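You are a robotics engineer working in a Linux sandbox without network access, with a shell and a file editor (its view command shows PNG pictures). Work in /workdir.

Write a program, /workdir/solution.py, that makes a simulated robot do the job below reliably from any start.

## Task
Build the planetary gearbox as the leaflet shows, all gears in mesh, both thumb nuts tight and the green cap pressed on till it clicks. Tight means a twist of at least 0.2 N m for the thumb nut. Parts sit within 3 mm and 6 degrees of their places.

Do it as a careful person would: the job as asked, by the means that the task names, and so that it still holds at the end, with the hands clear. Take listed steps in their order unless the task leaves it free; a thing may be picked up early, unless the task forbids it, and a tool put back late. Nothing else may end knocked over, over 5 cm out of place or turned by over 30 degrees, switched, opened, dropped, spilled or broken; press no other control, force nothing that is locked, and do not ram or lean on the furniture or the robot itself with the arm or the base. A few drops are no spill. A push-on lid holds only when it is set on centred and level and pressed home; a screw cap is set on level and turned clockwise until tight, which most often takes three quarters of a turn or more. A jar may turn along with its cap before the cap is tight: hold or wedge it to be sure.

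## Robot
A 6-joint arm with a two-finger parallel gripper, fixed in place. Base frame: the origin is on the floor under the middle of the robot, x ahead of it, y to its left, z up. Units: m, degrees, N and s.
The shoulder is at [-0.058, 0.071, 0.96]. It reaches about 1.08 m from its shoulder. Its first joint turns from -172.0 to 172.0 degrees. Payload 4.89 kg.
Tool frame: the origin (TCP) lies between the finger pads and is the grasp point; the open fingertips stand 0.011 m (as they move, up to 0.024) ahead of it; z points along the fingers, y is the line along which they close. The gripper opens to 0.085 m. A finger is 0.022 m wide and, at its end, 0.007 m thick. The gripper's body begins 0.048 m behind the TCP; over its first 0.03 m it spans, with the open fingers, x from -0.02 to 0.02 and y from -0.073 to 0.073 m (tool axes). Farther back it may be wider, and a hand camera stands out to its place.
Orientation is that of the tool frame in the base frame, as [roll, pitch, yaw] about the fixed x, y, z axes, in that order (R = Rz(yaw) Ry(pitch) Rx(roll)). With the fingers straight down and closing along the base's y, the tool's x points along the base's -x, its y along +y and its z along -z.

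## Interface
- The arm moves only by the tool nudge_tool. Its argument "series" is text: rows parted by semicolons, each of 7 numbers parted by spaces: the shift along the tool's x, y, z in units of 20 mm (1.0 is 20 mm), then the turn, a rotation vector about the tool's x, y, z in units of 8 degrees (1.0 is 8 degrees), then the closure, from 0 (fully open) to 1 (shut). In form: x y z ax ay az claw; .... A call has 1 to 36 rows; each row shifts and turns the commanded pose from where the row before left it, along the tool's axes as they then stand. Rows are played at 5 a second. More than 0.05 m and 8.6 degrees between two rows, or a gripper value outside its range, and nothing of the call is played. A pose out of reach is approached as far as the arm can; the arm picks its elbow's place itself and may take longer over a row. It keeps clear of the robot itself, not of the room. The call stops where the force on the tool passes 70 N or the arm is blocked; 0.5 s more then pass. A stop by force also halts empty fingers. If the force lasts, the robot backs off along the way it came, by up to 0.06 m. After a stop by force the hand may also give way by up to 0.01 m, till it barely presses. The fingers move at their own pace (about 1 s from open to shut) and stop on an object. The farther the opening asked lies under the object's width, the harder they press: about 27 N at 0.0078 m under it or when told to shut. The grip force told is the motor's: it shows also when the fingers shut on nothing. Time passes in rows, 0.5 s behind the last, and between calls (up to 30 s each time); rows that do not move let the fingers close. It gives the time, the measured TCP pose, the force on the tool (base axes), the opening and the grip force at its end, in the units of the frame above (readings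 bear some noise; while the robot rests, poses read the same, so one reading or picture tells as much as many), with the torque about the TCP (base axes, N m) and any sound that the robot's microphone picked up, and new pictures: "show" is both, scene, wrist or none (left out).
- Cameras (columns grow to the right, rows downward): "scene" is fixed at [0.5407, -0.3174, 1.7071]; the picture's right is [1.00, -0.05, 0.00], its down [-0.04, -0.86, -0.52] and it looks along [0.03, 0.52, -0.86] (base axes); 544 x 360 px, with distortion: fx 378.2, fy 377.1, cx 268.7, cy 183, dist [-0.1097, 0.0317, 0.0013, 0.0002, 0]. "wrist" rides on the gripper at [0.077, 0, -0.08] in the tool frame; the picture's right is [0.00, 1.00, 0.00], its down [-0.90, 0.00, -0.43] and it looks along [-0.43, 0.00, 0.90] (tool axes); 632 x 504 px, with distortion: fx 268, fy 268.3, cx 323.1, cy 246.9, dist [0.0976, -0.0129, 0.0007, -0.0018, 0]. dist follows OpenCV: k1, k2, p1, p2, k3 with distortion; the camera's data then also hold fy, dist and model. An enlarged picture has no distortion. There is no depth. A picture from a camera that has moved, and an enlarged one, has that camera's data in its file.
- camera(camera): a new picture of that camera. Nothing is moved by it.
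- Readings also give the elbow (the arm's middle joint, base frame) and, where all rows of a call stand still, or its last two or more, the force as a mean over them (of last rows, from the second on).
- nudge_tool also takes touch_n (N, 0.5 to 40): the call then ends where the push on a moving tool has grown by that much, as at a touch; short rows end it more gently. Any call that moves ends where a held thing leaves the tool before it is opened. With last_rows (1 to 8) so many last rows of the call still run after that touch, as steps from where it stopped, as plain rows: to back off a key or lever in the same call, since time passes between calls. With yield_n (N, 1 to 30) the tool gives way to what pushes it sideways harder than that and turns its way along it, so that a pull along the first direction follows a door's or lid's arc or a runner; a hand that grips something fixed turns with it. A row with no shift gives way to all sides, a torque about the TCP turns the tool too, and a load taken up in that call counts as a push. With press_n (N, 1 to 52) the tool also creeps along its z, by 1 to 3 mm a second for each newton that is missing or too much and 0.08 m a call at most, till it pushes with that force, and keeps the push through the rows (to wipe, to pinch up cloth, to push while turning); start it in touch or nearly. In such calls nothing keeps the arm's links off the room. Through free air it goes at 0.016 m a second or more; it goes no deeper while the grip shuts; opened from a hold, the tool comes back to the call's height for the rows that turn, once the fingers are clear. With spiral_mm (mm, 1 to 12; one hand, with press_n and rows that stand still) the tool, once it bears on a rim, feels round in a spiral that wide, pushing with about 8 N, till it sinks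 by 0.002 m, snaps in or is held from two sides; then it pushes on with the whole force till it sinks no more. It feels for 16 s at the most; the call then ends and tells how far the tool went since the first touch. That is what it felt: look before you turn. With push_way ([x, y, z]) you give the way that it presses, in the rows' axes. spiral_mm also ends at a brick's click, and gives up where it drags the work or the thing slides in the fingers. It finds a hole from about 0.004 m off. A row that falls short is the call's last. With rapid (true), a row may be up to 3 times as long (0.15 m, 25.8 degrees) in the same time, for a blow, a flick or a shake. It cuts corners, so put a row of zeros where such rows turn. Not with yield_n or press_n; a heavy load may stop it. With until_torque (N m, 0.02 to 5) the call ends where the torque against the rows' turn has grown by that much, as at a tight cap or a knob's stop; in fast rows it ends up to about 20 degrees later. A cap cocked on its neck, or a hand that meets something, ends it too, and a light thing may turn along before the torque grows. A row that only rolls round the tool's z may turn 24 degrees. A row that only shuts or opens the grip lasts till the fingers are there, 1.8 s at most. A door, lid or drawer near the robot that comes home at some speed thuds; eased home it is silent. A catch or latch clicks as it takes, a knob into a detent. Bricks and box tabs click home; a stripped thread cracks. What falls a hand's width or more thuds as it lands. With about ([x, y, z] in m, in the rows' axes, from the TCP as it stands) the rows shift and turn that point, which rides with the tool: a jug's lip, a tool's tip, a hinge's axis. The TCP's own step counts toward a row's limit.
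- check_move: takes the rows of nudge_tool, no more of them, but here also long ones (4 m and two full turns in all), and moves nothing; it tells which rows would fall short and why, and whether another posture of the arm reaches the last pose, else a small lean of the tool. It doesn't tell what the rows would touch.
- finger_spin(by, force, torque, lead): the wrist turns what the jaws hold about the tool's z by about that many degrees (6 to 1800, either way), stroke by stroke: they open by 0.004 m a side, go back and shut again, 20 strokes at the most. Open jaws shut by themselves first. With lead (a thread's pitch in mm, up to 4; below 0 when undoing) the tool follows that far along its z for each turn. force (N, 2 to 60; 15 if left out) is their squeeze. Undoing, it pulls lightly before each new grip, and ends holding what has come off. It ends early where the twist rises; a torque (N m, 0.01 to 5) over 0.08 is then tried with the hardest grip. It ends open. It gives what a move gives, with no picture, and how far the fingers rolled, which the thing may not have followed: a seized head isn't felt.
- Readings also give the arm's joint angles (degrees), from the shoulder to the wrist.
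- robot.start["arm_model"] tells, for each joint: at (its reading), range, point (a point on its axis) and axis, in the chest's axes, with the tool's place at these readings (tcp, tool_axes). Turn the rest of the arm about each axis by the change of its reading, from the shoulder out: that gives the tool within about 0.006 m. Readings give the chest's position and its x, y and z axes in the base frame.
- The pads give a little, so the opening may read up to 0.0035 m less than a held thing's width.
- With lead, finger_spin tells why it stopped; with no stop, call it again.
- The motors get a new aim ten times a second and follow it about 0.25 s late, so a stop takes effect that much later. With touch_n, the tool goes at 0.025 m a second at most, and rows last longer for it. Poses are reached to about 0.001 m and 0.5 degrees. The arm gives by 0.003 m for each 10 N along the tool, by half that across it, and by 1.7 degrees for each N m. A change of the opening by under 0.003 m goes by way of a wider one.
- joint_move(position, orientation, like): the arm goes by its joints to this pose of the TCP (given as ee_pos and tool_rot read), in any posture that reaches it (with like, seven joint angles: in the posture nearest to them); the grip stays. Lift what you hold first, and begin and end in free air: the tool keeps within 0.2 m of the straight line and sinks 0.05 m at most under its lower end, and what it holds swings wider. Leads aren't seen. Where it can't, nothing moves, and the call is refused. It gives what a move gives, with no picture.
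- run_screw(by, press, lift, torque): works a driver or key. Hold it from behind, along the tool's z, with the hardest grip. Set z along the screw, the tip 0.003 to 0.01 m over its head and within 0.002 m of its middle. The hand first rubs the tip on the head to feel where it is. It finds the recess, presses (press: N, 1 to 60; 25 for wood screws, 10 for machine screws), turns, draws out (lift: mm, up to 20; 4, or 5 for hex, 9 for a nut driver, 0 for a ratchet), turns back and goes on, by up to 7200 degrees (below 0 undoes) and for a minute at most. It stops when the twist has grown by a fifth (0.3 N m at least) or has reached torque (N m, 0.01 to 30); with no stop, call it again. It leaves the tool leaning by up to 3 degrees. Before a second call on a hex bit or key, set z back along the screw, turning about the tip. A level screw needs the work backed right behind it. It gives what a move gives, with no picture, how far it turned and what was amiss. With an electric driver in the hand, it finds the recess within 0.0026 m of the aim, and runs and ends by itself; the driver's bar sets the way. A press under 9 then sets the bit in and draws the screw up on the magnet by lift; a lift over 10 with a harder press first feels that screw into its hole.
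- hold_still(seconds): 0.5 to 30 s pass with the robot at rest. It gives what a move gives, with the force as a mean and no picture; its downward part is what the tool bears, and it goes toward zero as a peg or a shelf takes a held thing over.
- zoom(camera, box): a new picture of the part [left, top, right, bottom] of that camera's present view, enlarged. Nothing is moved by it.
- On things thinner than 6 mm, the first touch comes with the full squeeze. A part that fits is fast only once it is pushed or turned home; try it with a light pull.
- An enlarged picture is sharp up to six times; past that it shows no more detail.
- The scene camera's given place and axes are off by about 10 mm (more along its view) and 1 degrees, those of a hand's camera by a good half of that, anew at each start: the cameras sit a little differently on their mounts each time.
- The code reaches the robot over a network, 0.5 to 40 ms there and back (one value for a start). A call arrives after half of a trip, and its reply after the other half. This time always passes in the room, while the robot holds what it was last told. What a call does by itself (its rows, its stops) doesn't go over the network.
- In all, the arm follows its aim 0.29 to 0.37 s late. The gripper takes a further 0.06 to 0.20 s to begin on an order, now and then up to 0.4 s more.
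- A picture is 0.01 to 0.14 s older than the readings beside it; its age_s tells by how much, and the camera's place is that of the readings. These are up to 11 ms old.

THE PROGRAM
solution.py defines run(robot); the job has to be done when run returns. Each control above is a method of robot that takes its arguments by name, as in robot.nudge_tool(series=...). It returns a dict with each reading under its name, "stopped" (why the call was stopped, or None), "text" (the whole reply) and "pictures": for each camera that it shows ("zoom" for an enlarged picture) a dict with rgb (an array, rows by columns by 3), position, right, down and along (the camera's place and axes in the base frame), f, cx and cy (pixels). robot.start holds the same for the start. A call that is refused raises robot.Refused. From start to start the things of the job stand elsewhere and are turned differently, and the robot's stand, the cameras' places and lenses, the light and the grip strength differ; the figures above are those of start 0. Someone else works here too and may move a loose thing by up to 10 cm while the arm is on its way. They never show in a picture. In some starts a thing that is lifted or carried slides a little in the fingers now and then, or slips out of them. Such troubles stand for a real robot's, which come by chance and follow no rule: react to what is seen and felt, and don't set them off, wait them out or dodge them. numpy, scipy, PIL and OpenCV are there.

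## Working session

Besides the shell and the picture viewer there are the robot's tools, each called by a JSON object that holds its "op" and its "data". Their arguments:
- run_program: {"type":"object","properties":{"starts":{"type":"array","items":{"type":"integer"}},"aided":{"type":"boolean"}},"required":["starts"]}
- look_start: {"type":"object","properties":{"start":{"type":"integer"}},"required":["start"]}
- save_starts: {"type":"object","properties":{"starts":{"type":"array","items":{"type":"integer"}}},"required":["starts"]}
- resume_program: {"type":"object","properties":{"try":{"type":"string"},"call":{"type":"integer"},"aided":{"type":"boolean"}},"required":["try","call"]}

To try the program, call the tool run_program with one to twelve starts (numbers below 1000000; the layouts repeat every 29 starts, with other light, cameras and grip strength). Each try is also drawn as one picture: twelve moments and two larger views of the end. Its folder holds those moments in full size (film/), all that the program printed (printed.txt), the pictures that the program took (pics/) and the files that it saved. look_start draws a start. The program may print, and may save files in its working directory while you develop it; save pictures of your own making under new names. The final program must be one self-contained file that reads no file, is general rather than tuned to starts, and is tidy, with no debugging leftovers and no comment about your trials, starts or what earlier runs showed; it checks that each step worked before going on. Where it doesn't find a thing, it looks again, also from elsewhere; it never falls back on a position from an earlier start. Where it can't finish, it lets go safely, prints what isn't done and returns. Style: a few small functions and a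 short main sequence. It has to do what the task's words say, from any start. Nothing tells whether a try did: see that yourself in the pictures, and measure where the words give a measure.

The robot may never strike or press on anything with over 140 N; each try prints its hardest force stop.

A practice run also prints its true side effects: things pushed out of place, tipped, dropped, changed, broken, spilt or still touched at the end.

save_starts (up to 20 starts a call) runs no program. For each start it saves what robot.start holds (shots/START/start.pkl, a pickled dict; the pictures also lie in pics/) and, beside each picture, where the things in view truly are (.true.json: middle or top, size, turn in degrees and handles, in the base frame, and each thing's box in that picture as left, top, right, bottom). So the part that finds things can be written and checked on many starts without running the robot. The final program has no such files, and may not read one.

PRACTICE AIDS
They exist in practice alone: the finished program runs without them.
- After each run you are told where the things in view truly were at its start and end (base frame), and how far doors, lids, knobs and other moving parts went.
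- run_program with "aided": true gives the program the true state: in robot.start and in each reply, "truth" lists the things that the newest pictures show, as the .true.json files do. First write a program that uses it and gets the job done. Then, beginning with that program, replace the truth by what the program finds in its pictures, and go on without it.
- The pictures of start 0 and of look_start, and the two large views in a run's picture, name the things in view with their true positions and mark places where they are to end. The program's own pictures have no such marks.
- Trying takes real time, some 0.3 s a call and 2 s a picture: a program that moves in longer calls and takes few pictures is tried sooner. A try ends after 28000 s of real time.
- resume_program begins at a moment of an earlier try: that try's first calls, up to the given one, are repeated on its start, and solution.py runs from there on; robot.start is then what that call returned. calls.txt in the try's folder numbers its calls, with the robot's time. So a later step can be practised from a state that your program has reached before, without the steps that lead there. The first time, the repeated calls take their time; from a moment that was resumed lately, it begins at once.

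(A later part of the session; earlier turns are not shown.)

```bash
cd /workdir && wc -l src/*.py && cat mk.sh && cat src/a_geom.py src/b_shape.py src/c_parts.py
```

```text
   80 src/a_geom.py
   94 src/b_shape.py
   79 src/c_parts.py
  168 src/d_view.py
  200 src/e_arm.py
  139 src/f_find.py
  207 src/g_bench.py
  227 src/h_take.py
  240 src/i_fit.py
   54 src/j_main.py
 1488 total
#!/bin/bash
# mk.sh UPTO [RESUME] [EXTRA]
cat src/[a-z]_*.py x/dbg.py x/e6.py $3 > solution.py
echo "UPTO=$1; RESUME='/workdir/$2'" >> solution.py
python3 -c "import solution"
"""Builds the two-stage planetary gearbox in the order of its leaflet.

Lengths are in millimetres and angles in degrees; a pose is a 4 x 4 matrix.
Every part is located by fitting the edges of its shape to hand-camera pictures.
"""
from collections import Counter, namedtuple

import cv2
import numpy as np
from scipy.optimize import least_squares
from scipy.spatial import cKDTree
from scipy.spatial.transform import Rotation


# ---------------------------------------------------------------- poses

def pose(x=0.0, y=0.0, z=0.0, yaw=0.0):
    return screw([x, y, z, 0, 0, yaw])


def screw(six):
    """The pose with this shift and this rotation vector."""
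    T = np.eye(4)
    T[:3, :3] = cv2.Rodrigues(np.radians(np.asarray(six[3:], float)))[0]
    T[:3, 3] = six[:3]
    return T


def leaning(angle):
    return screw([0, 0, 0, 0, angle, 0])


def unscrew(T):
    return np.r_[T[:3, 3], Rotation.from_matrix(T[:3, :3]).as_rotvec(degrees=True)]


def inv(T):
    return np.linalg.inv(T)


def apply(T, points):
    return np.asarray(points, float) @ T[:3, :3].T + T[:3, 3]


def nudged(T, six):
    """T shifted along the base axes and turned about its own origin."""
    step = screw(six)
    step[:3, 3] += T[:3, 3] - step[:3, :3] @ T[:3, 3]
    return step @ T


def at_height(T, z):
    return pose(z=z - T[2, 3]) @ T


def yaw_of(T):
    return np.degrees(np.arctan2(T[1, 0], T[0, 0]))


def tilt_of(T):
    return np.degrees(np.arccos(np.clip(T[2, 2], -1, 1)))


def wrap(angle, period=360.0):
    return (angle + period / 2) % period - period / 2


def apart(A, B):
    """Level distance between two poses."""
    return np.hypot(*(A[:2, 3] - B[:2, 3]))


def gap_between(points, others):
    return cKDTree(others).query(points)[0].min(initial=99)


def unit(v):
    return v / np.maximum(np.linalg.norm(v, axis=-1, keepdims=True), 1e-9)


# ---------------------------------------------------------------- shapes

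def disc(radius, x=0.0, y=0.0, sides=36, phase=0.0):
    angles = np.radians(phase + np.arange(sides) * 360 / sides)
    return np.c_[x + radius * np.cos(angles), y + radius * np.sin(angles)]


def bar(*stations):
    """Outline that is symmetric about the x axis, from (x, half width) pairs."""
    side = np.array(stations, float)
    return np.r_[side * [1, -1], side[::-1]]


def around(count, outline, low, high, phase=0.0):
    """Copies of a prism, spread evenly about the z axis."""
    return [(outline @ pose(yaw=phase + k * 360 / count)[:2, :2].T, low, high) for k in range(count)]


class Shape:
    """A union of upright prisms (outline, low, high), less holes that go right through.

    It looks the same after a turn by period (0 if it is round). Its edges are sampled at the
    given spacing, leaving out those within the radius vague.
    """

    def __init__(self, prisms, holes=(), period=360.0, spacing=0.7, vague=0.0):
        self.period = period
        self.corners = np.vstack([np.c_[o, np.full(len(o), z)] for o, *ends in prisms for z in ends])
        self.radius = np.hypot(*self.corners[:, :2].T).max()
        self.height = self.corners[:, 2].max()
        self.middle = np.array([0, 0, self.height / 2])
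        self._rasterise(prisms, holes)
        walls = list(prisms)
        for hole in holes:
            beside = self._cell(hole[0] + 0.5 * unit(hole[0] - hole.mean(0)))
            walls.append((hole[::-1], self.low[beside], self.high[beside]))
        edges = np.concatenate([self._edge_samples(*wall, spacing) for wall in walls])
        point, _, one, other = edges.transpose(1, 0, 2)
        buried = self.holds(point + 0.4 * one - 0.2 * other) | self.holds(point + 0.4 * other - 0.2 * one)
        self.edges = edges[~buried & self.holds(point - 0.2 * (one + other)) & (np.hypot(*point.T[:2]) >= vague)]
        self.core = self.edges[:, 0] - self.edges[:, 2] - self.edges[:, 3]
        self.cloud = point[np.unique(np.rint(point / 4), axis=0, return_index=True)[1]]

    def _cell(self, points):
        index = np.clip(np.rint((points[..., :2] + self.radius + 1) * 10), 0, len(self.low) - 1).astype(int)
        return index[..., 1], index[..., 0]

    def _rasterise(self, prisms, holes):
        size = int(20 * (self.radius + 1)) + 1
        self.low = np.full((size, size), np.inf, np.float32)
        self.high = -self.low
        for outline, low, high in list(prisms) + [(hole, None, None) for hole in holes]:
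            corners = np.rint((outline + self.radius + 1) * 160).astype(np.int32)
            inside = cv2.fillPoly(np.zeros((size, size), np.uint8), [corners], 1, shift=4) > 0
            self.low[inside] = np.inf if low is None else np.minimum(self.low[inside], low)
            self.high[inside] = -np.inf if low is None else np.maximum(self.high[inside], high)

    @staticmethod
    def _edge_samples(outline, low, high, spacing):
        """Rows of (point, direction, normal of one face, normal of the other face)."""
        up = np.array([0.0, 0.0, 1.0])
        corners = np.c_[outline, np.zeros(len(outline))]
        sides = np.roll(corners, -1, 0) - corners
        normals = unit(np.cross(sides, up))
        rows = []
        for corner, side, normal, before in zip(corners, sides, normals, np.roll(normals, 1, 0)):
            count = max(1, round(np.linalg.norm(side) / spacing))
            for share in (np.arange(count) + 0.5) / count:
                rows.append([corner + share * side + high * up, unit(side), normal, up])
                rows.append([corner + share * side + low * up, unit(side), normal, -up])
            if np.cross(before, normal)[2] > 0:
                rows += [[corner + z * up, up, normal, before] for z in np.arange(low + spacing / 2, high, spacing)]
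        return np.array(rows)

    def holds(self, points):
        cell = self._cell(points)
        return (points[..., 2] > self.low[cell]) & (points[..., 2] < self.high[cell])

    def hides(self, points, eye):
        """Which of the points this shape hides from the eye, all in its own frame."""
        rays = unit(eye - points)
        reach = np.hypot(self.radius, self.height / 2)
        nearest = ((self.middle - points) * rays).sum(1)
        steps = np.maximum(nearest - reach, 0.3)[:, None] + 2 * reach * np.linspace(0, 1, 48) ** 1.5
        return self.holds(points[:, None] + steps[..., None] * rays[:, None]).any(1)

    def seen_edges(self, eye):
        """Edge samples that show from the eye: outlines, and rims whose two faces both show."""
        point, way, one, other = self.edges.transpose(1, 0, 2)
        first, second = (((eye - point) * normal).sum(1) > 0 for normal in (one, other))
        edges = self.edges[(first != second) | (first & second & (way[:, 2] == 0))]
        return edges[~self.hides(edges[:, 0] + 0.2 * (edges[:, 2] + edges[:, 3]), eye)]


def gear_prisms():
    tooth = bar((11.5, 1.9), (14, 1.95), (15.5, 1.55), (17.2, 0.45))
    return [(disc(12), 0, 11.2)] + around(12, tooth, 1.9, 9.7)


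def hexagon(across_flats):
    return disc(across_flats / np.sqrt(3), sides=6, phase=30)


SHAPES = {
    "base": Shape([(bar((-87.7, 57.7), (87.7, 57.7)), 10.65, 11.1), (disc(12.1), 11.1, 15.5), (disc(7.8), 15.5, 21.9),
                   (disc(3.9), 21.9, 89.2), (disc(1.8), 90.5, 91)]
                  + around(2, disc(2.9, 70), 11.1, 68) + around(2, disc(2, 70), 68.8, 69.3), [], 180, 1.5),
    "carrier": Shape([(disc(14.7, sides=12), 0, 8)] + around(3, bar((10, 9), (30, 9)), 0, 8, 90)
                     + around(3, disc(8.9, 30), 0, 8, 90) + around(3, disc(4, 30), 8, 25.6, 90)
                     + around(3, disc(2.3, 30, sides=18), 27.7, 28.3, 90), [hexagon(16.6)], 120, 1),
    "short spacer": Shape([(disc(9, sides=72), 0, 11)], [disc(3.3)], 0),
    "long spacer": Shape([(disc(9, sides=72), 0, 18)], [disc(3.3)], 0),
    "ring": Shape([(disc(55, sides=180), 0, 11)] + around(2, bar((50, 7.45), (70, 7.45)), 0, 11)
                  + around(2, disc(10, 70, sides=60), 0, 11),
                  [disc(43), disc(3.25, 70), disc(3.25, -70)], 180, 2, vague=50),
    "planet": Shape(gear_prisms() + [(disc(8.5, sides=72), 11.2, 20.3)], [disc(4.25)], 30),
    "sun": Shape(gear_prisms() + [(disc(11.5), 11.2, 21.2), (hexagon(16), 21.2, 28.8)], [disc(4.25)], 60),
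    "nut": Shape([(disc(8), 0, 4.1), (disc(12.8, sides=12), 4.1, 14.2)], [disc(3.5)], 30),
    "crank": Shape([(disc(14.1), 0, 8), (bar((-28, 9), (-9, 9)), 0, 8), (disc(9, -28), 0, 8),
                    (bar((9, 7), (37.5, 7)), 0, 8), (disc(7, 37.5), 0, 8), (disc(5.8, 37.5), 8, 29)],
                   [hexagon(16.6)], 360, 1),
    "cap": Shape([(disc(11, sides=72), 0, 12), (disc(4.2), -0.3, 0)], [], 0),
}
FINGER = Shape([(bar((-12, 4.5), (12, 4.5)), 0, 60), (bar((-15, 12), (15, 12)) + [0, 12], 18, 75)], spacing=20)


def round_grips(width, height, step=15, phase=0, dislike=0.0):
    return [(pose(0, 0, height, yaw), width, dislike) for yaw in range(phase, 360, step)]


# Ways to hold each part: the hand's pose on it, the width there and how much that way is disliked.
GRIPS = {
    "carrier": [(pose(yaw=arm) @ pose(28, 0, 1.5, yaw), 18, dislike)
                for arm in (90, 210, 330) for yaw, dislike in ((180, 0), (0, 25))],
    "short spacer": round_grips(18, 2),
    "long spacer": round_grips(18, 5),
    "ring": [(pose(yaw=ear) @ pose(70, 0, 1.5, 180 + yaw), 20, abs(yaw) / 2)
             for ear in (0, 180) for yaw in (-20, 0, 20)]
            + [(pose(yaw=side + yaw) @ pose(48.5, 0, 1.5, way), 12.5, 20 + abs(yaw) / 2)
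               for side in (90, 270) for yaw in range(-50, 51, 10) for way in (90, 270)],
    "planet": round_grips(17, 12.7) + round_grips(33.5, 2.5, 30, 15, dislike=60),
    "sun": round_grips(16, 22.5, 60, 30) + round_grips(23, 13, dislike=40) + round_grips(33.5, 2.5, 30, 15, dislike=70),
    "nut": round_grips(25.5, 4.5, 30, 15),
    "crank": [(pose(-23, 0, 1.5), 18, 0), (pose(-23, 0, 1.5, 180), 18, 25)]
             + [(pose(37.5, 0, 12, yaw), 11.6, 70 + abs(wrap(yaw, 180))) for yaw in range(0, 360, 30)],
    "cap": round_grips(22, 2.5),
}

# Ways in which each part may lie other than upright: its tilt and the direction of the side that is down.
RESTS = {
    "carrier": [(90, 30), (106, 30), (180, 0)],
    "short spacer": [(90, 0)],
    "long spacer": [(90, 0)],
    "ring": [],
    "planet": [(90, 15), (128, 15), (180, 0)],
    "sun": [(113, 15), (113, 45), (180, 0)],
    "nut": [(42, 15), (90, 15), (180, 0)],
    "crank": [(90, 79), (90, -79), (122, 97), (122, -97), (163, 180)],
    "cap": [(90, 0), (180, 0)],
}
ON_POSTS = "short spacer", "long spacer", "ring"

# The leaflet's steps: the part, the direction of its place from the shaft and the height of its seat.
STEPS = [("carrier", 0, 16), ("short spacer", 0, 12), ("short spacer", 180, 12), ("ring", 0, 23),
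         ("planet", 90, 24), ("planet", 210, 24), ("planet", 330, 24), ("sun", 0, 24),
         ("carrier", 0, 45), ("long spacer", 0, 34), ("long spacer", 180, 34), ("ring", 0, 52),
         ("planet", 90, 53), ("planet", 210, 53), ("planet", 330, 53), ("sun", 0, 53),
         ("nut", 0, 63), ("nut", 180, 63), ("crank", 0, 74), ("cap", 0, 83)]

# How far over its seat a part may stand before it is fastened.
LEFT_PROUD = {"nut": 8.0, "cap": 3.5}
```

```bash
cd /workdir && cat src/d_view.py src/e_arm.py src/f_find.py
```

```text
# ---------------------------------------------------------------- fitting shapes to pictures

def even_grain(rgb):
    """The picture on a scale where its grain is alike in light and shade."""
    return 20 * np.sqrt(rgb.astype(np.float32) + 10)


class View:
    """An undistorted picture with its camera's pose and the (shape, pose) pairs that block it."""

    def __init__(self, picture, camera, blockers=()):
        self.rgb = np.ascontiguousarray(picture["rgb"])
        self.f, self.centre = picture["f"], np.array([picture["cx"], picture["cy"]])
        self.size = np.array(self.rgb.shape[1::-1])
        self.camera, self.blockers = camera, list(blockers)
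        self.smooth = cv2.GaussianBlur(even_grain(self.rgb), (0, 0), 1.0)
        self.slopes = [cv2.Sobel(self.smooth, -1, dx, 1 - dx) / 8 for dx in (1, 0)]

    def project(self, points, camera=None):
        local = apply(inv(self.camera if camera is None else camera), points)
        return local[..., :2] / local[..., 2:] * self.f + self.centre

    def shows(self, pixels):
        return ((pixels > 3) & (pixels < self.size - 4)).all(-1)

    def rays(self, pixels):
        return unit((pixels - self.centre) / self.f @ self.camera[:3, :2].T + self.camera[:3, 2])

    def on_level(self, pixels, z):
        """Where the rays of these pixels meet the height z."""
        rays = self.rays(pixels)
        return self.camera[:3, 3] + rays * (z - self.camera[2, 3]) / rays[..., 2:]

    def scale(self, T):
        """Pixels to the millimetre at this pose."""
        return self.f / max(apply(inv(self.camera), T[:3, 3])[2], 30)

    def clutter(self, points):
        """How much the colour varies over these points."""
        pixels = self.project(points).astype(np.float32)
        colours = cv2.remap(self.smooth, pixels[None], None, cv2.INTER_LINEAR, borderMode=cv2.BORDER_REPLICATE)[0]
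        plane = np.c_[points[:, :2] - points[0, :2], np.ones(len(points))]
        return np.linalg.norm((colours - plane @ np.linalg.lstsq(plane, colours, rcond=None)[0]).std(0))

    def outline(self, shape, T):
        """The shape's visible edge points, with their pixels and outward normals in the picture."""
        eye = self.camera[:3, 3]
        edges = shape.seen_edges(apply(inv(T), eye))
        for other, where in self.blockers:
            edges = edges[~other.hides(apply(inv(where) @ T, edges[:, 0]), apply(inv(where), eye))]
        point, way, one, other = edges.transpose(1, 0, 2)
        pixels, ahead, outside = (self.project(apply(T, point + 0.1 * d)) for d in (0, way, one + other))
        normals = unit(ahead - pixels)[:, ::-1] * [1, -1]
        normals *= np.sign(((outside - pixels) * normals).sum(1))[:, None]
        keep = self.shows(pixels) & (np.linalg.norm(ahead - pixels, axis=1) > 0.03 * self.scale(T))
        return point[keep], pixels[keep], normals[keep]

    def find_edges(self, pixels, normals, reach):
        """How far along each normal the likeliest edge lies, and how clear it is (0 to 1)."""
        steps = np.arange(-reach - 1, reach + 1.01, 0.5)
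        where = (pixels[:, None] + steps[:, None] * normals[:, None]).astype(np.float32)
        dx, dy = (cv2.remap(slope, where, None, cv2.INTER_CUBIC) for slope in self.slopes)
        nx, ny = normals.T[:, :, None, None]
        slope = np.linalg.norm(dx * nx + dy * ny, axis=2)
        clean = np.maximum(slope - 1.5 * np.linalg.norm(dy * nx - dx * ny, axis=2), 0)[:, 1:-1]
        left, here, right = slope[:, :-2], slope[:, 1:-1], slope[:, 2:]
        clean *= (here >= left) & (here > right)
        best = np.arange(len(pixels)), (np.sqrt(clean) * np.exp(-(steps[1:-1] / reach) ** 2)).argmax(1)
        bend = np.maximum(2 * here[best] - left[best] - right[best], 1e-6)
        offsets = steps[1:-1][best[1]] + np.clip(0.25 * (right[best] - left[best]) / bend, -0.25, 0.25)
        return offsets, clean[best] ** 2 / (clean[best] ** 2 + 1.5 ** 2)

    def match(self, shape, T, reach):
        """Edge points of the shape, the pixels where they are seen, normals and weights."""
        points, pixels, normals = self.outline(shape, T)
        if not len(points):
            return points, pixels, normals, np.zeros(0)
        offsets, weights = self.find_edges(pixels, normals, reach)
        return points, pixels + offsets[:, None] * normals, normals, weights

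    def misfit(self, match, T, camera=None):
        points, pixels, normals, _ = match
        return ((self.project(apply(T, points), camera) - pixels) * normals).sum(1)

    def support(self, shape, T):
        """The share of the shape's edges that the picture bears out."""
        slack = max(1.0, 0.2 * self.scale(T))
        match = self.match(shape, T, 2 * slack)
        if len(match[0]) < 20:
            return 0.0
        return np.mean(match[3] * np.exp(-0.5 * (self.misfit(match, T) / slack) ** 2))


FLAT, STANDING, UPRIGHT = ((50, 50, z, 0, 0, 50) for z in (0, 3, 50))
LYING, FREE = (50, 50, 3, 15, 15, 50), (50,) * 6


def refine(views, shape, T, freedom=UPRIGHT, reach=1.5):
    """Draws the shape onto the nearby edges; freedom is the expected error of each coordinate."""
    spread = np.array(freedom, float)
    axes = np.flatnonzero(spread)
    moved = np.zeros(len(axes))
    for share in (1, 1, 0.6, 0.35, 0.2, 0):
        rows, errors = [np.diag(3 / spread[axes])], [3 * moved / spread[axes]]
        if not shape.period:
            rows.append(30 * np.r_[0, 0, 0, T[:3, 2]][None, axes])
            errors.append([0.0])
        for view in views:
            pixels = np.clip(share * reach * view.scale(T), 2.5, 40)
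            match = view.match(shape, T, pixels)
            error = view.misfit(match, T)
            weight = np.sqrt(match[3] / (1 + (3 * error / pixels) ** 2))
            slopes = [view.misfit(match, nudged(T, 0.01 * np.eye(6)[k])) - error for k in axes]
            rows.append(100 * np.array(slopes).T * weight[:, None])
            errors.append(error * weight)
        step = np.zeros(6)
        step[axes] = np.linalg.lstsq(np.vstack(rows), -np.concatenate(errors), rcond=None)[0]
        moved += step[axes]
        T = nudged(T, step)
    return T, np.mean([view.support(shape, T) for view in views])


def edge_field(rgb):
    """Edge directions of a picture as doubled angles, so that clutter cancels."""
    dx, dy = (cv2.Scharr(even_grain(rgb), -1, k, 1 - k) / 32 for k in (1, 0))
    field = np.dstack([(dx * dx - dy * dy).sum(2), (2 * dx * dy).sum(2)])
    size = np.sqrt(np.linalg.norm(field, axis=2, keepdims=True))
    return cv2.GaussianBlur(field / (size * (size + 12) + 1e-6), (0, 0), 0.7)


def correlate(field, pixels, normals, span):
    """How well an outline agrees with the edge field at each shift of up to span pixels."""
    cells = np.rint(pixels).astype(int)
    corner, size = cells.min(0), np.ptp(cells, axis=0) + 1
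    stencil = np.zeros((size[1], size[0], 2), np.float32)
    nx, ny = normals.T
    np.add.at(stencil, tuple((cells - corner).T[::-1]), np.c_[nx * nx - ny * ny, 2 * nx * ny] / len(cells))
    window = cv2.warpAffine(field, np.c_[np.eye(2), span - corner], tuple(int(s) for s in size + 2 * span))
    return cv2.matchTemplate(window, stencil, cv2.TM_CCORR)


def search(view, shape, guesses, within, freedom=UPRIGHT):
    """The best fit of the shape that is turned like one of the guesses and lies near it."""
    grain = max(shape.radius / 45, 0.4)
    shrink = min(1.0, 1 / (grain * view.scale(guesses[0])))
    field = edge_field(cv2.resize(view.rgb, None, fx=shrink, fy=shrink, interpolation=cv2.INTER_AREA))
    span = int(within * view.scale(guesses[0]) * shrink) + 1
    found = []
    for T in guesses:
        _, pixels, normals = view.outline(shape, T)
        if len(pixels) < 20:
            continue
        _, score, _, place = cv2.minMaxLoc(correlate(field, (pixels + 0.5) * shrink - 0.5, normals, span))
        middle = apply(T, shape.middle)
        seen = view.on_level(view.project(middle) + (np.array(place) - span) / shrink, middle[2])
        found.append((score, pose(*(seen - middle)) @ T))
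    found.sort(key=lambda item: -item[0])
    fits = [refine([view], shape, T, freedom, 3 * grain) for _, T in found[:3]]
    return max(fits, key=lambda fit: fit[1], default=(guesses[0], 0.0))


def turns(shape, T):
    """The pose T at every distinct turn of the shape about the vertical through its middle."""
    period, step = (shape.period or 1, 5) if abs(T[2, 2]) > 0.99 else (360, 12)
    pivot = pose(*apply(T, shape.middle))
    return [pivot @ pose(yaw=yaw) @ inv(pivot) @ T for yaw in np.arange(0, period, step * min(1, 40 / shape.radius))]


# ---------------------------------------------------------------- the arm
# The hand's frame has its origin between the shut fingertips, z up the fingers, x towards the camera.

HAND_IN_TOOL = screw([0, 0, 24, 180, 0, 0])
FULL_OPENING = 85.0
ARM_ORIGIN, ARM_OFFSET = np.array([60.0, 0.0, 960.0]), 134.0
UPPER_ARM, FOREARM, WRIST_LENGTH, HAND_LENGTH = 425.0, 392.0, 100.0, 266.0
MOST_STRETCH, MOST_RECLINE = 0.99, 14.0

Posture = namedtuple("Posture", "stretch roll dip recline")


class Trouble(Exception):
    """A step did not work out, but may do so at another try."""


class Hopeless(Exception):
    """The job cannot be finished."""


def posture(hand):
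    """How far the arm is stretched (1 is straight), its hand rolls, its wrist dips and its elbow leans back."""
    wrist = apply(hand, [0, 0, HAND_LENGTH]) - ARM_ORIGIN
    swing = np.arctan2(wrist[1], wrist[0]) - np.arcsin(min(1, ARM_OFFSET / np.hypot(*wrist[:2])))
    side = np.array([-np.sin(swing), np.cos(swing), 0])
    out = unit(np.cross(side, hand[:3, 2]))
    forearm_end = wrist - ARM_OFFSET * side - WRIST_LENGTH * out
    roll = np.degrees(np.arctan2(out @ hand[:3, 1], -out @ hand[:3, 0]))
    span = np.linalg.norm(forearm_end)
    bend = np.arccos(min(1, (UPPER_ARM ** 2 + span ** 2 - FOREARM ** 2) / (2 * UPPER_ARM * span)))
    recline = np.degrees(bend - np.arccos(forearm_end[2] / span))
    return Posture(span / (UPPER_ARM + FOREARM), roll, -forearm_end[2], recline)


def reachable(hand):
    stretch, roll, dip, _ = posture(hand)
    return 0.19 < stretch < MOST_STRETCH and abs(roll) < 160 and dip < 55


def within_reach(hand):
    """The pose, shifted towards the robot or away from it as far as the arm needs."""
    outwards = unit((hand[:3, 3] - ARM_ORIGIN) * [1, 1, 0])
    for _ in range(200):
        stretch, _, _, recline = posture(hand)
        if stretch < MOST_STRETCH and recline < MOST_RECLINE:
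            break
        hand = pose(*outwards * (3 if stretch < MOST_STRETCH else -3)) @ hand
    return hand


def rolled(point, roll=0.0):
    """The upright hand pose at this point that rolls the last joint so far."""
    return pose(*point, roll - posture(pose(*point)).roll)


def hand_boxes(opening):
    """Low and high corners of boxes that enclose the half of the hand with positive y."""
    w = opening / 2
    boxes = np.array([(-11, w, 0, 11, w + 8, 20), (-11, w, 20, 11, w + 14, 40), (-19.5, w, 39, 19.5, w + 14, 72),
                      (-14, w, 42, 14, w + 33, 55), (-14, w, 55, 14, w + 42, 72), (-20, 0, 72, 20, 68, 102),
                      (-38, 0, 102, 38, 68, 125), (60, 0, 88, 100, 22, 130), (-62, 0, 105, 70, 22, 160),
                      (-45, 0, 125, 45, 45, 205), (-60, 0, 205, 60, 60, 330)])
    return boxes[:, :3], boxes[:, 3:]


def clearance(hand, opening, points):
    """The gap between the hand and the nearest of the points."""
    low, high = hand_boxes(opening)
    local = apply(inv(hand), points)[:, None]
    local[..., 1] = abs(local[..., 1])
    return np.maximum(low - local, local - high).max(2).min(initial=99)


def lowest_point(hand, opening):
    low, high = hand_boxes(opening)
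    up = np.array([hand[2, 0], -abs(hand[2, 1]), hand[2, 2]])
    return hand[2, 3] + np.minimum(low * up, high * up).sum(1).min()


def picture_pose(picture):
    T = pose(*1000 * np.asarray(picture["position"]))
    T[:3, :3] = Rotation.from_matrix(np.c_[picture["right"], picture["down"], picture["along"]]).as_matrix()
    return T


def between(start, goal, step):
    """Poses along the straight way, rolling the wrist the way that its joint allows."""
    roll = posture(goal).roll - posture(start).roll
    turn = unscrew(inv(start) @ goal @ pose(yaw=-roll))[3:]
    shift = goal[:3, 3] - start[:3, 3]

    def at(share):
        return pose(*share * shift) @ start @ screw([0, 0, 0, *share * turn]) @ pose(yaw=share * roll)

    angle = 100 * np.linalg.norm(unscrew(inv(start) @ at(0.01))[3:])
    count = int(np.ceil(max(np.linalg.norm(shift) / step, angle / 8 - 0.03, 1)))
    return [at((k + 1) / count) for k in range(count)]


class Arm:
    """Moves the hand in the base frame and takes pictures with its camera."""

    def __init__(self, robot):
        self.robot, self.aim, self.opening, self.heard = robot, np.eye(4), FULL_OPENING, ""
        self.note(robot.start)
        self.lens = robot.start["pictures"]["wrist"]
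        self.mount = inv(self.hand) @ picture_pose(self.lens)

    def note(self, reply):
        tool = pose(*1000 * np.array(reply["ee_pos"]))
        tool[:3, :3] = Rotation.from_euler("xyz", reply["tool_rot"], degrees=True).as_matrix()
        self.reply, self.hand, self.width = reply, tool @ HAND_IN_TOOL, 1000 * reply["width"]
        self.heard += str(reply.get("heard") or "")
        stopped = reply["stopped"] or next((reply[key] for key in reply if key.startswith("out of reach")), None)
        if stopped or np.linalg.norm(self.aim[:3, 3] - self.hand[:3, 3]) > 15:
            self.aim = self.hand
        return stopped

    def play(self, path, **options):
        """Follows the poses, one row each; returns why it was stopped, if it was."""
        for first in range(0, len(path), 36):
            rows = []
            for hand in path[first:first + 36]:
                step = unscrew(HAND_IN_TOOL @ inv(self.aim) @ hand @ inv(HAND_IN_TOOL))
                rows.append(" ".join(f"{v:.5f}" for v in (*step[:3] / 20, *step[3:] / 8,
                                                          1 - self.opening / FULL_OPENING)))
                self.aim = hand
            stopped = self.note(self.robot.nudge_tool(series=";".join(rows), **options))
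            if stopped:
                return stopped
        return None

    def move(self, *goals, step=35.0, rest=0, **options):
        path = [self.aim]
        for goal in goals:
            path += between(path[-1], goal, step)
        return self.play(path[1:] + path[-1:] * rest, **options)

    def creep(self, goal, gates, touch):
        """Straight to the goal or the first touch, slowly at those distances from it where things may meet."""
        way = self.aim[:3, 3] - goal[:3, 3]
        left = [np.linalg.norm(way) + 0.01]
        while left[-1] > 0:
            near = any(-3 < left[-1] - gate < 6 for gate in gates)
            left.append(max(0, left[-1] - (1.2 if near else 4)))
        return self.play([pose(*distance * unit(way)) @ goal for distance in left[1:]], touch_n=touch)

    def press(self, path, force, **options):
        """Follows the poses while pushing straight down."""
        down = -(self.aim @ inv(HAND_IN_TOOL))[2, :3]
        stopped = self.play(path, press_n=force, push_way=down.round(4).tolist(), **options)
        self.aim = self.hand
        return stopped

    def roll_to(self, roll, **options):
        """Sets the fingers, then turns the hand quickly about their axis."""
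        angle = roll - posture(self.aim).roll
        return self.play([self.aim @ pose(yaw=yaw) for yaw in np.linspace(0, angle, int(abs(angle) / 23) + 2)], **options)

    def settle(self, goal):
        """Goes to a pose close by, as exactly as the arm can."""
        tool = goal @ inv(HAND_IN_TOOL)
        angles = Rotation.from_matrix(tool[:3, :3]).as_euler("xyz", degrees=True)
        self.aim = goal
        self.note(self.robot.joint_move(position=(tool[:3, 3] / 1000).tolist(), orientation=angles.tolist(),
                                        like=self.reply["joint angles"]))

    def set_fingers(self, opening):
        self.opening = opening
        self.play([self.aim] * 2)

    def empty(self):
        return self.width < self.opening + 1.5

    def fingers(self):
        return [(FINGER, self.hand @ pose(yaw=yaw) @ pose(0, self.width / 2 + 3.5, -1)) for yaw in (0, 180)]

    def look(self, points, margin, blockers=()):
        """An enlarged picture that takes in the points and a margin round them."""
        lens = self.lens
        size = np.array(lens["rgb"].shape[1::-1])
        spread = np.reshape(points, (-1, 1, 3)) + np.c_[disc(margin, sides=8), np.zeros(8)]
        local = apply(inv(self.hand @ self.mount), spread.reshape(-1, 3))
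        flat = np.clip(local[:, :2] / np.maximum(local[:, 2:], 1), -1.2, 1.2)
        pixels = flat * (1 + lens["dist"][0] * (flat ** 2).sum(1, keepdims=True)) * lens["f"] + [lens["cx"], lens["cy"]]
        half = np.clip((np.ptp(pixels, axis=0) / size).max(), 1 / 6, 1) * size / 2
        middle = np.clip((pixels.min(0) + pixels.max(0)) / 2, half, size - half)
        reply = self.robot.zoom(camera="wrist", box=[int(round(v)) for v in (*middle - half, *middle + half)])
        return View(reply["pictures"]["zoom"], self.hand @ self.mount, [*blockers, *self.fingers()])


def facing(point, distance, ahead=0.0):
    """A hand pose that has the point this far under its fingertips, leaning out if it has to."""
    for lean in range(0, 60, 3):
        hand = rolled(point) @ leaning(lean) @ pose(-ahead, 0, distance)
        if posture(hand).stretch < 0.98:
            break
    return hand


# ---------------------------------------------------------------- finding things

# Height of each part's plainest face, and the ranges of its hue, saturation and brightness.
LOOKS = {
    "base": (11.1, (-20, 160), (0, 100), (0, 255)),
    "carrier": (8, (95, 120), (90, 255), (0, 255)),
    "short spacer": (11, (-20, 160), (0, 80), (140, 255)),
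    "long spacer": (18, (-20, 160), (0, 80), (0, 135)),
    "ring": (11, (-20, 160), (0, 70), (0, 225)),
    "planet": (20.3, (5, 16), (85, 255), (0, 255)),
    "sun": (21.2, (17, 35), (100, 255), (0, 255)),
    "nut": (14.2, (15, 35), (75, 255), (0, 255)),
    "crank": (8, (-10, 6), (85, 255), (0, 255)),
    "cap": (12, (50, 90), (70, 255), (0, 255)),
}


def has_colour(name, rgb):
    hsv = cv2.cvtColor(rgb, cv2.COLOR_RGB2HSV).astype(int)
    hsv[..., 0] = (hsv[..., 0] + 20) % 180 - 20
    low, high = np.transpose(LOOKS[name][1:])
    return ((hsv >= low) & (hsv <= high)).all(-1)


def looks_like(view, name, T):
    """Whether the picture has the part's colour where the part would be."""
    _, pixels, normals = view.outline(SHAPES[name], T)
    inside = (pixels - 1.2 * view.scale(T) * normals).astype(np.float32)
    return len(pixels) > 20 and has_colour(name, cv2.remap(view.rgb, inside[None], None, cv2.INTER_NEAREST)).mean() > 0.3


def convincing(name, support):
    """Whether a fit is good enough; grey parts need a better one, as shadows can pass for them."""
    return support > (0.62 if name in ON_POSTS else 0.4)


def sightings(view, name, table):
    """Poses, with their support, of the upright parts of one kind that a wide picture shows."""
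    shape = SHAPES[name]
    rim = shape.edges[(shape.edges[:, 0, 2] == LOOKS[name][0]) & (shape.edges[:, 3, 2] > 0)]
    points, normals = rim[:, 0], rim[:, 2]
    grain = max(1.0, shape.radius / 35)
    span = int(300 / grain)
    middle = view.on_level(view.size / 2, table + points[0, 2])
    corners = np.float32(view.size * [[0, 0], [1, 0], [1, 1], [0, 1]])
    level = np.float32((view.on_level(corners, middle[2]) - middle)[:, :2] / grain + span)
    field = edge_field(cv2.warpPerspective(view.rgb, cv2.getPerspectiveTransform(corners, level), (2 * span, 2 * span)))
    poses = turns(shape, np.eye(4))
    scores = np.array([correlate(field, apply(T, points)[:, :2] / grain + span, apply(T, normals)[:, :2], span)
                       for T in poses])
    best = scores.max(0)
    peaks = np.argwhere((best > 0.25) & (best == cv2.dilate(best, np.ones((31, 31)))))
    for row, column in peaks:
        T = pose(*middle[:2] + grain * np.array([column - span, row - span]), table) @ poses[scores[:, row, column].argmax()]
        if view.shows(view.project(apply(T, points))).mean() > 0.85 and looks_like(view, name, T):
            yield search(view, shape, turns(shape, T) if shape.period < 90 else [T], 3, STANDING)


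def patches(view, name, table):
    """Places that stand out from their surroundings and have the part's colour and about its size."""
    shape = SHAPES[name]
    odd = np.linalg.norm(view.smooth - even_grain(cv2.medianBlur(view.rgb, 81)), axis=2) > 35
    mask = cv2.morphologyEx(np.uint8(odd & has_colour(name, view.rgb)), cv2.MORPH_OPEN, np.ones((5, 5)))
    for contour in cv2.findContours(mask, cv2.RETR_LIST, cv2.CHAIN_APPROX_NONE)[0]:
        centre, radius = cv2.minEnclosingCircle(contour)
        T = pose(*view.on_level(np.array(centre), table + shape.height / 2) - shape.middle)
        if 0.6 < radius / view.scale(T) / np.hypot(shape.radius, shape.height / 2) < 1.4:
            yield T


def resting_poses(shape, tilt, side, place):
    """The shape lying over this place with that tilt and that side down, at every turn."""
    lying = leaning(tilt) @ pose(yaw=-side) @ pose(*-shape.middle)
    return turns(shape, pose(*place) @ pose(z=-apply(lying, shape.corners)[:, 2].min()) @ lying)


def tipped(shape, T):
    """The shape tipped over a little to each side."""
    return [T @ pose(*shape.middle) @ screw([0, 0, 0, x, y, 0]) @ pose(*-shape.middle) for x, y in disc(19, sides=8)]


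def evidence(views, shape, T):
    """How many of the shape's edges the pictures bear out, less those that they lack."""
    return sum((view.support(shape, T) - 0.45) * len(view.outline(shape, T)[0]) for view in views)


def stereo_points(one, other):
    """The places of the marks that both pictures show."""
    sift = cv2.SIFT_create(contrastThreshold=0.02)
    (marks, looks), (more, more_looks) = (sift.detectAndCompute(view.rgb, None) for view in (one, other))
    pairs = np.array([(marks[best.queryIdx].pt, more[best.trainIdx].pt)
                      for best, second in cv2.BFMatcher().knnMatch(looks, more_looks, k=2)
                      if best.distance < 0.7 * second.distance]).reshape(-1, 2, 2)
    first, second = one.rays(pairs[:, 0]), other.rays(pairs[:, 1])
    shift, across = other.camera[:3, 3] - one.camera[:3, 3], np.cross(first, second)
    depth = (np.cross(shift, second) * across).sum(1) / ((across ** 2).sum(1) + 1e-12)
    return (one.camera[:3, 3] + depth[:, None] * first)[(abs(unit(across) @ shift) < 2) & (depth > 100)]


def standing_sheet(points, table, centre):
    """The leaflet among these points: its pose (origin at its foot, x along it, z up it) and its width."""
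    points = points[(points[:, 2] > table + 30) & (np.linalg.norm(points - centre, axis=1) < 650)]
    if len(points) < 30:
        raise Trouble("the leaflet is not in view")
    trios = points[np.random.default_rng(0).integers(len(points), size=(400, 3))]
    normals = unit(np.cross(trios[:, 1] - trios[:, 0], trios[:, 2] - trios[:, 0]))
    near = abs(((points - trios[:, :1]) * normals[:, None]).sum(2)) < 5
    sheet = points[near[(near.sum(1) * (abs(abs(normals[:, 2]) - 0.45) < 0.35)).argmax()]]
    middle = sheet.mean(0)
    back = np.linalg.svd(sheet - middle, full_matrices=False)[2][2]
    back *= -np.sign(back[2])
    along = unit(np.cross(back, [0, 0, 1]))
    up = np.cross(along, back)
    ends = np.percentile((sheet - middle) @ along, [0.5, 99.5])
    T = pose(*middle + along * ends.mean() + up * (table - middle[2]) / up[2])
    T[:3, :3] = np.c_[along, back, up]
    return T, np.ptp(ends) + 50


def true_mount(views, mount, base):
    """The camera's mount and the base's pose that best explain pictures from many sides."""
    shape, hands = SHAPES["base"], [view.camera @ inv(mount) for view in views]
    fits = [search(view, shape, [base], 20, FREE)[0] for view in views]
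    for reach in (4, 2.5):
        matches = [view.match(shape, T, reach) for view, T in zip(views, fits)]

        def errors(change):
            T = base @ pose(*change[6:])
            return np.concatenate([view.misfit(match, T, hand @ mount @ screw(change[:6])) * np.sqrt(match[3])
                                   for view, match, hand in zip(views, matches, hands)])

        change = least_squares(errors, np.zeros(10), loss="soft_l1", f_scale=0.5).x
        mount, base = mount @ screw(change[:6]), base @ pose(*change[6:])
        fits = [base] * len(views)
        for view, hand in zip(views, hands):
            view.camera = hand @ mount
    return mount, base, [view.support(shape, base) for view in views]
```

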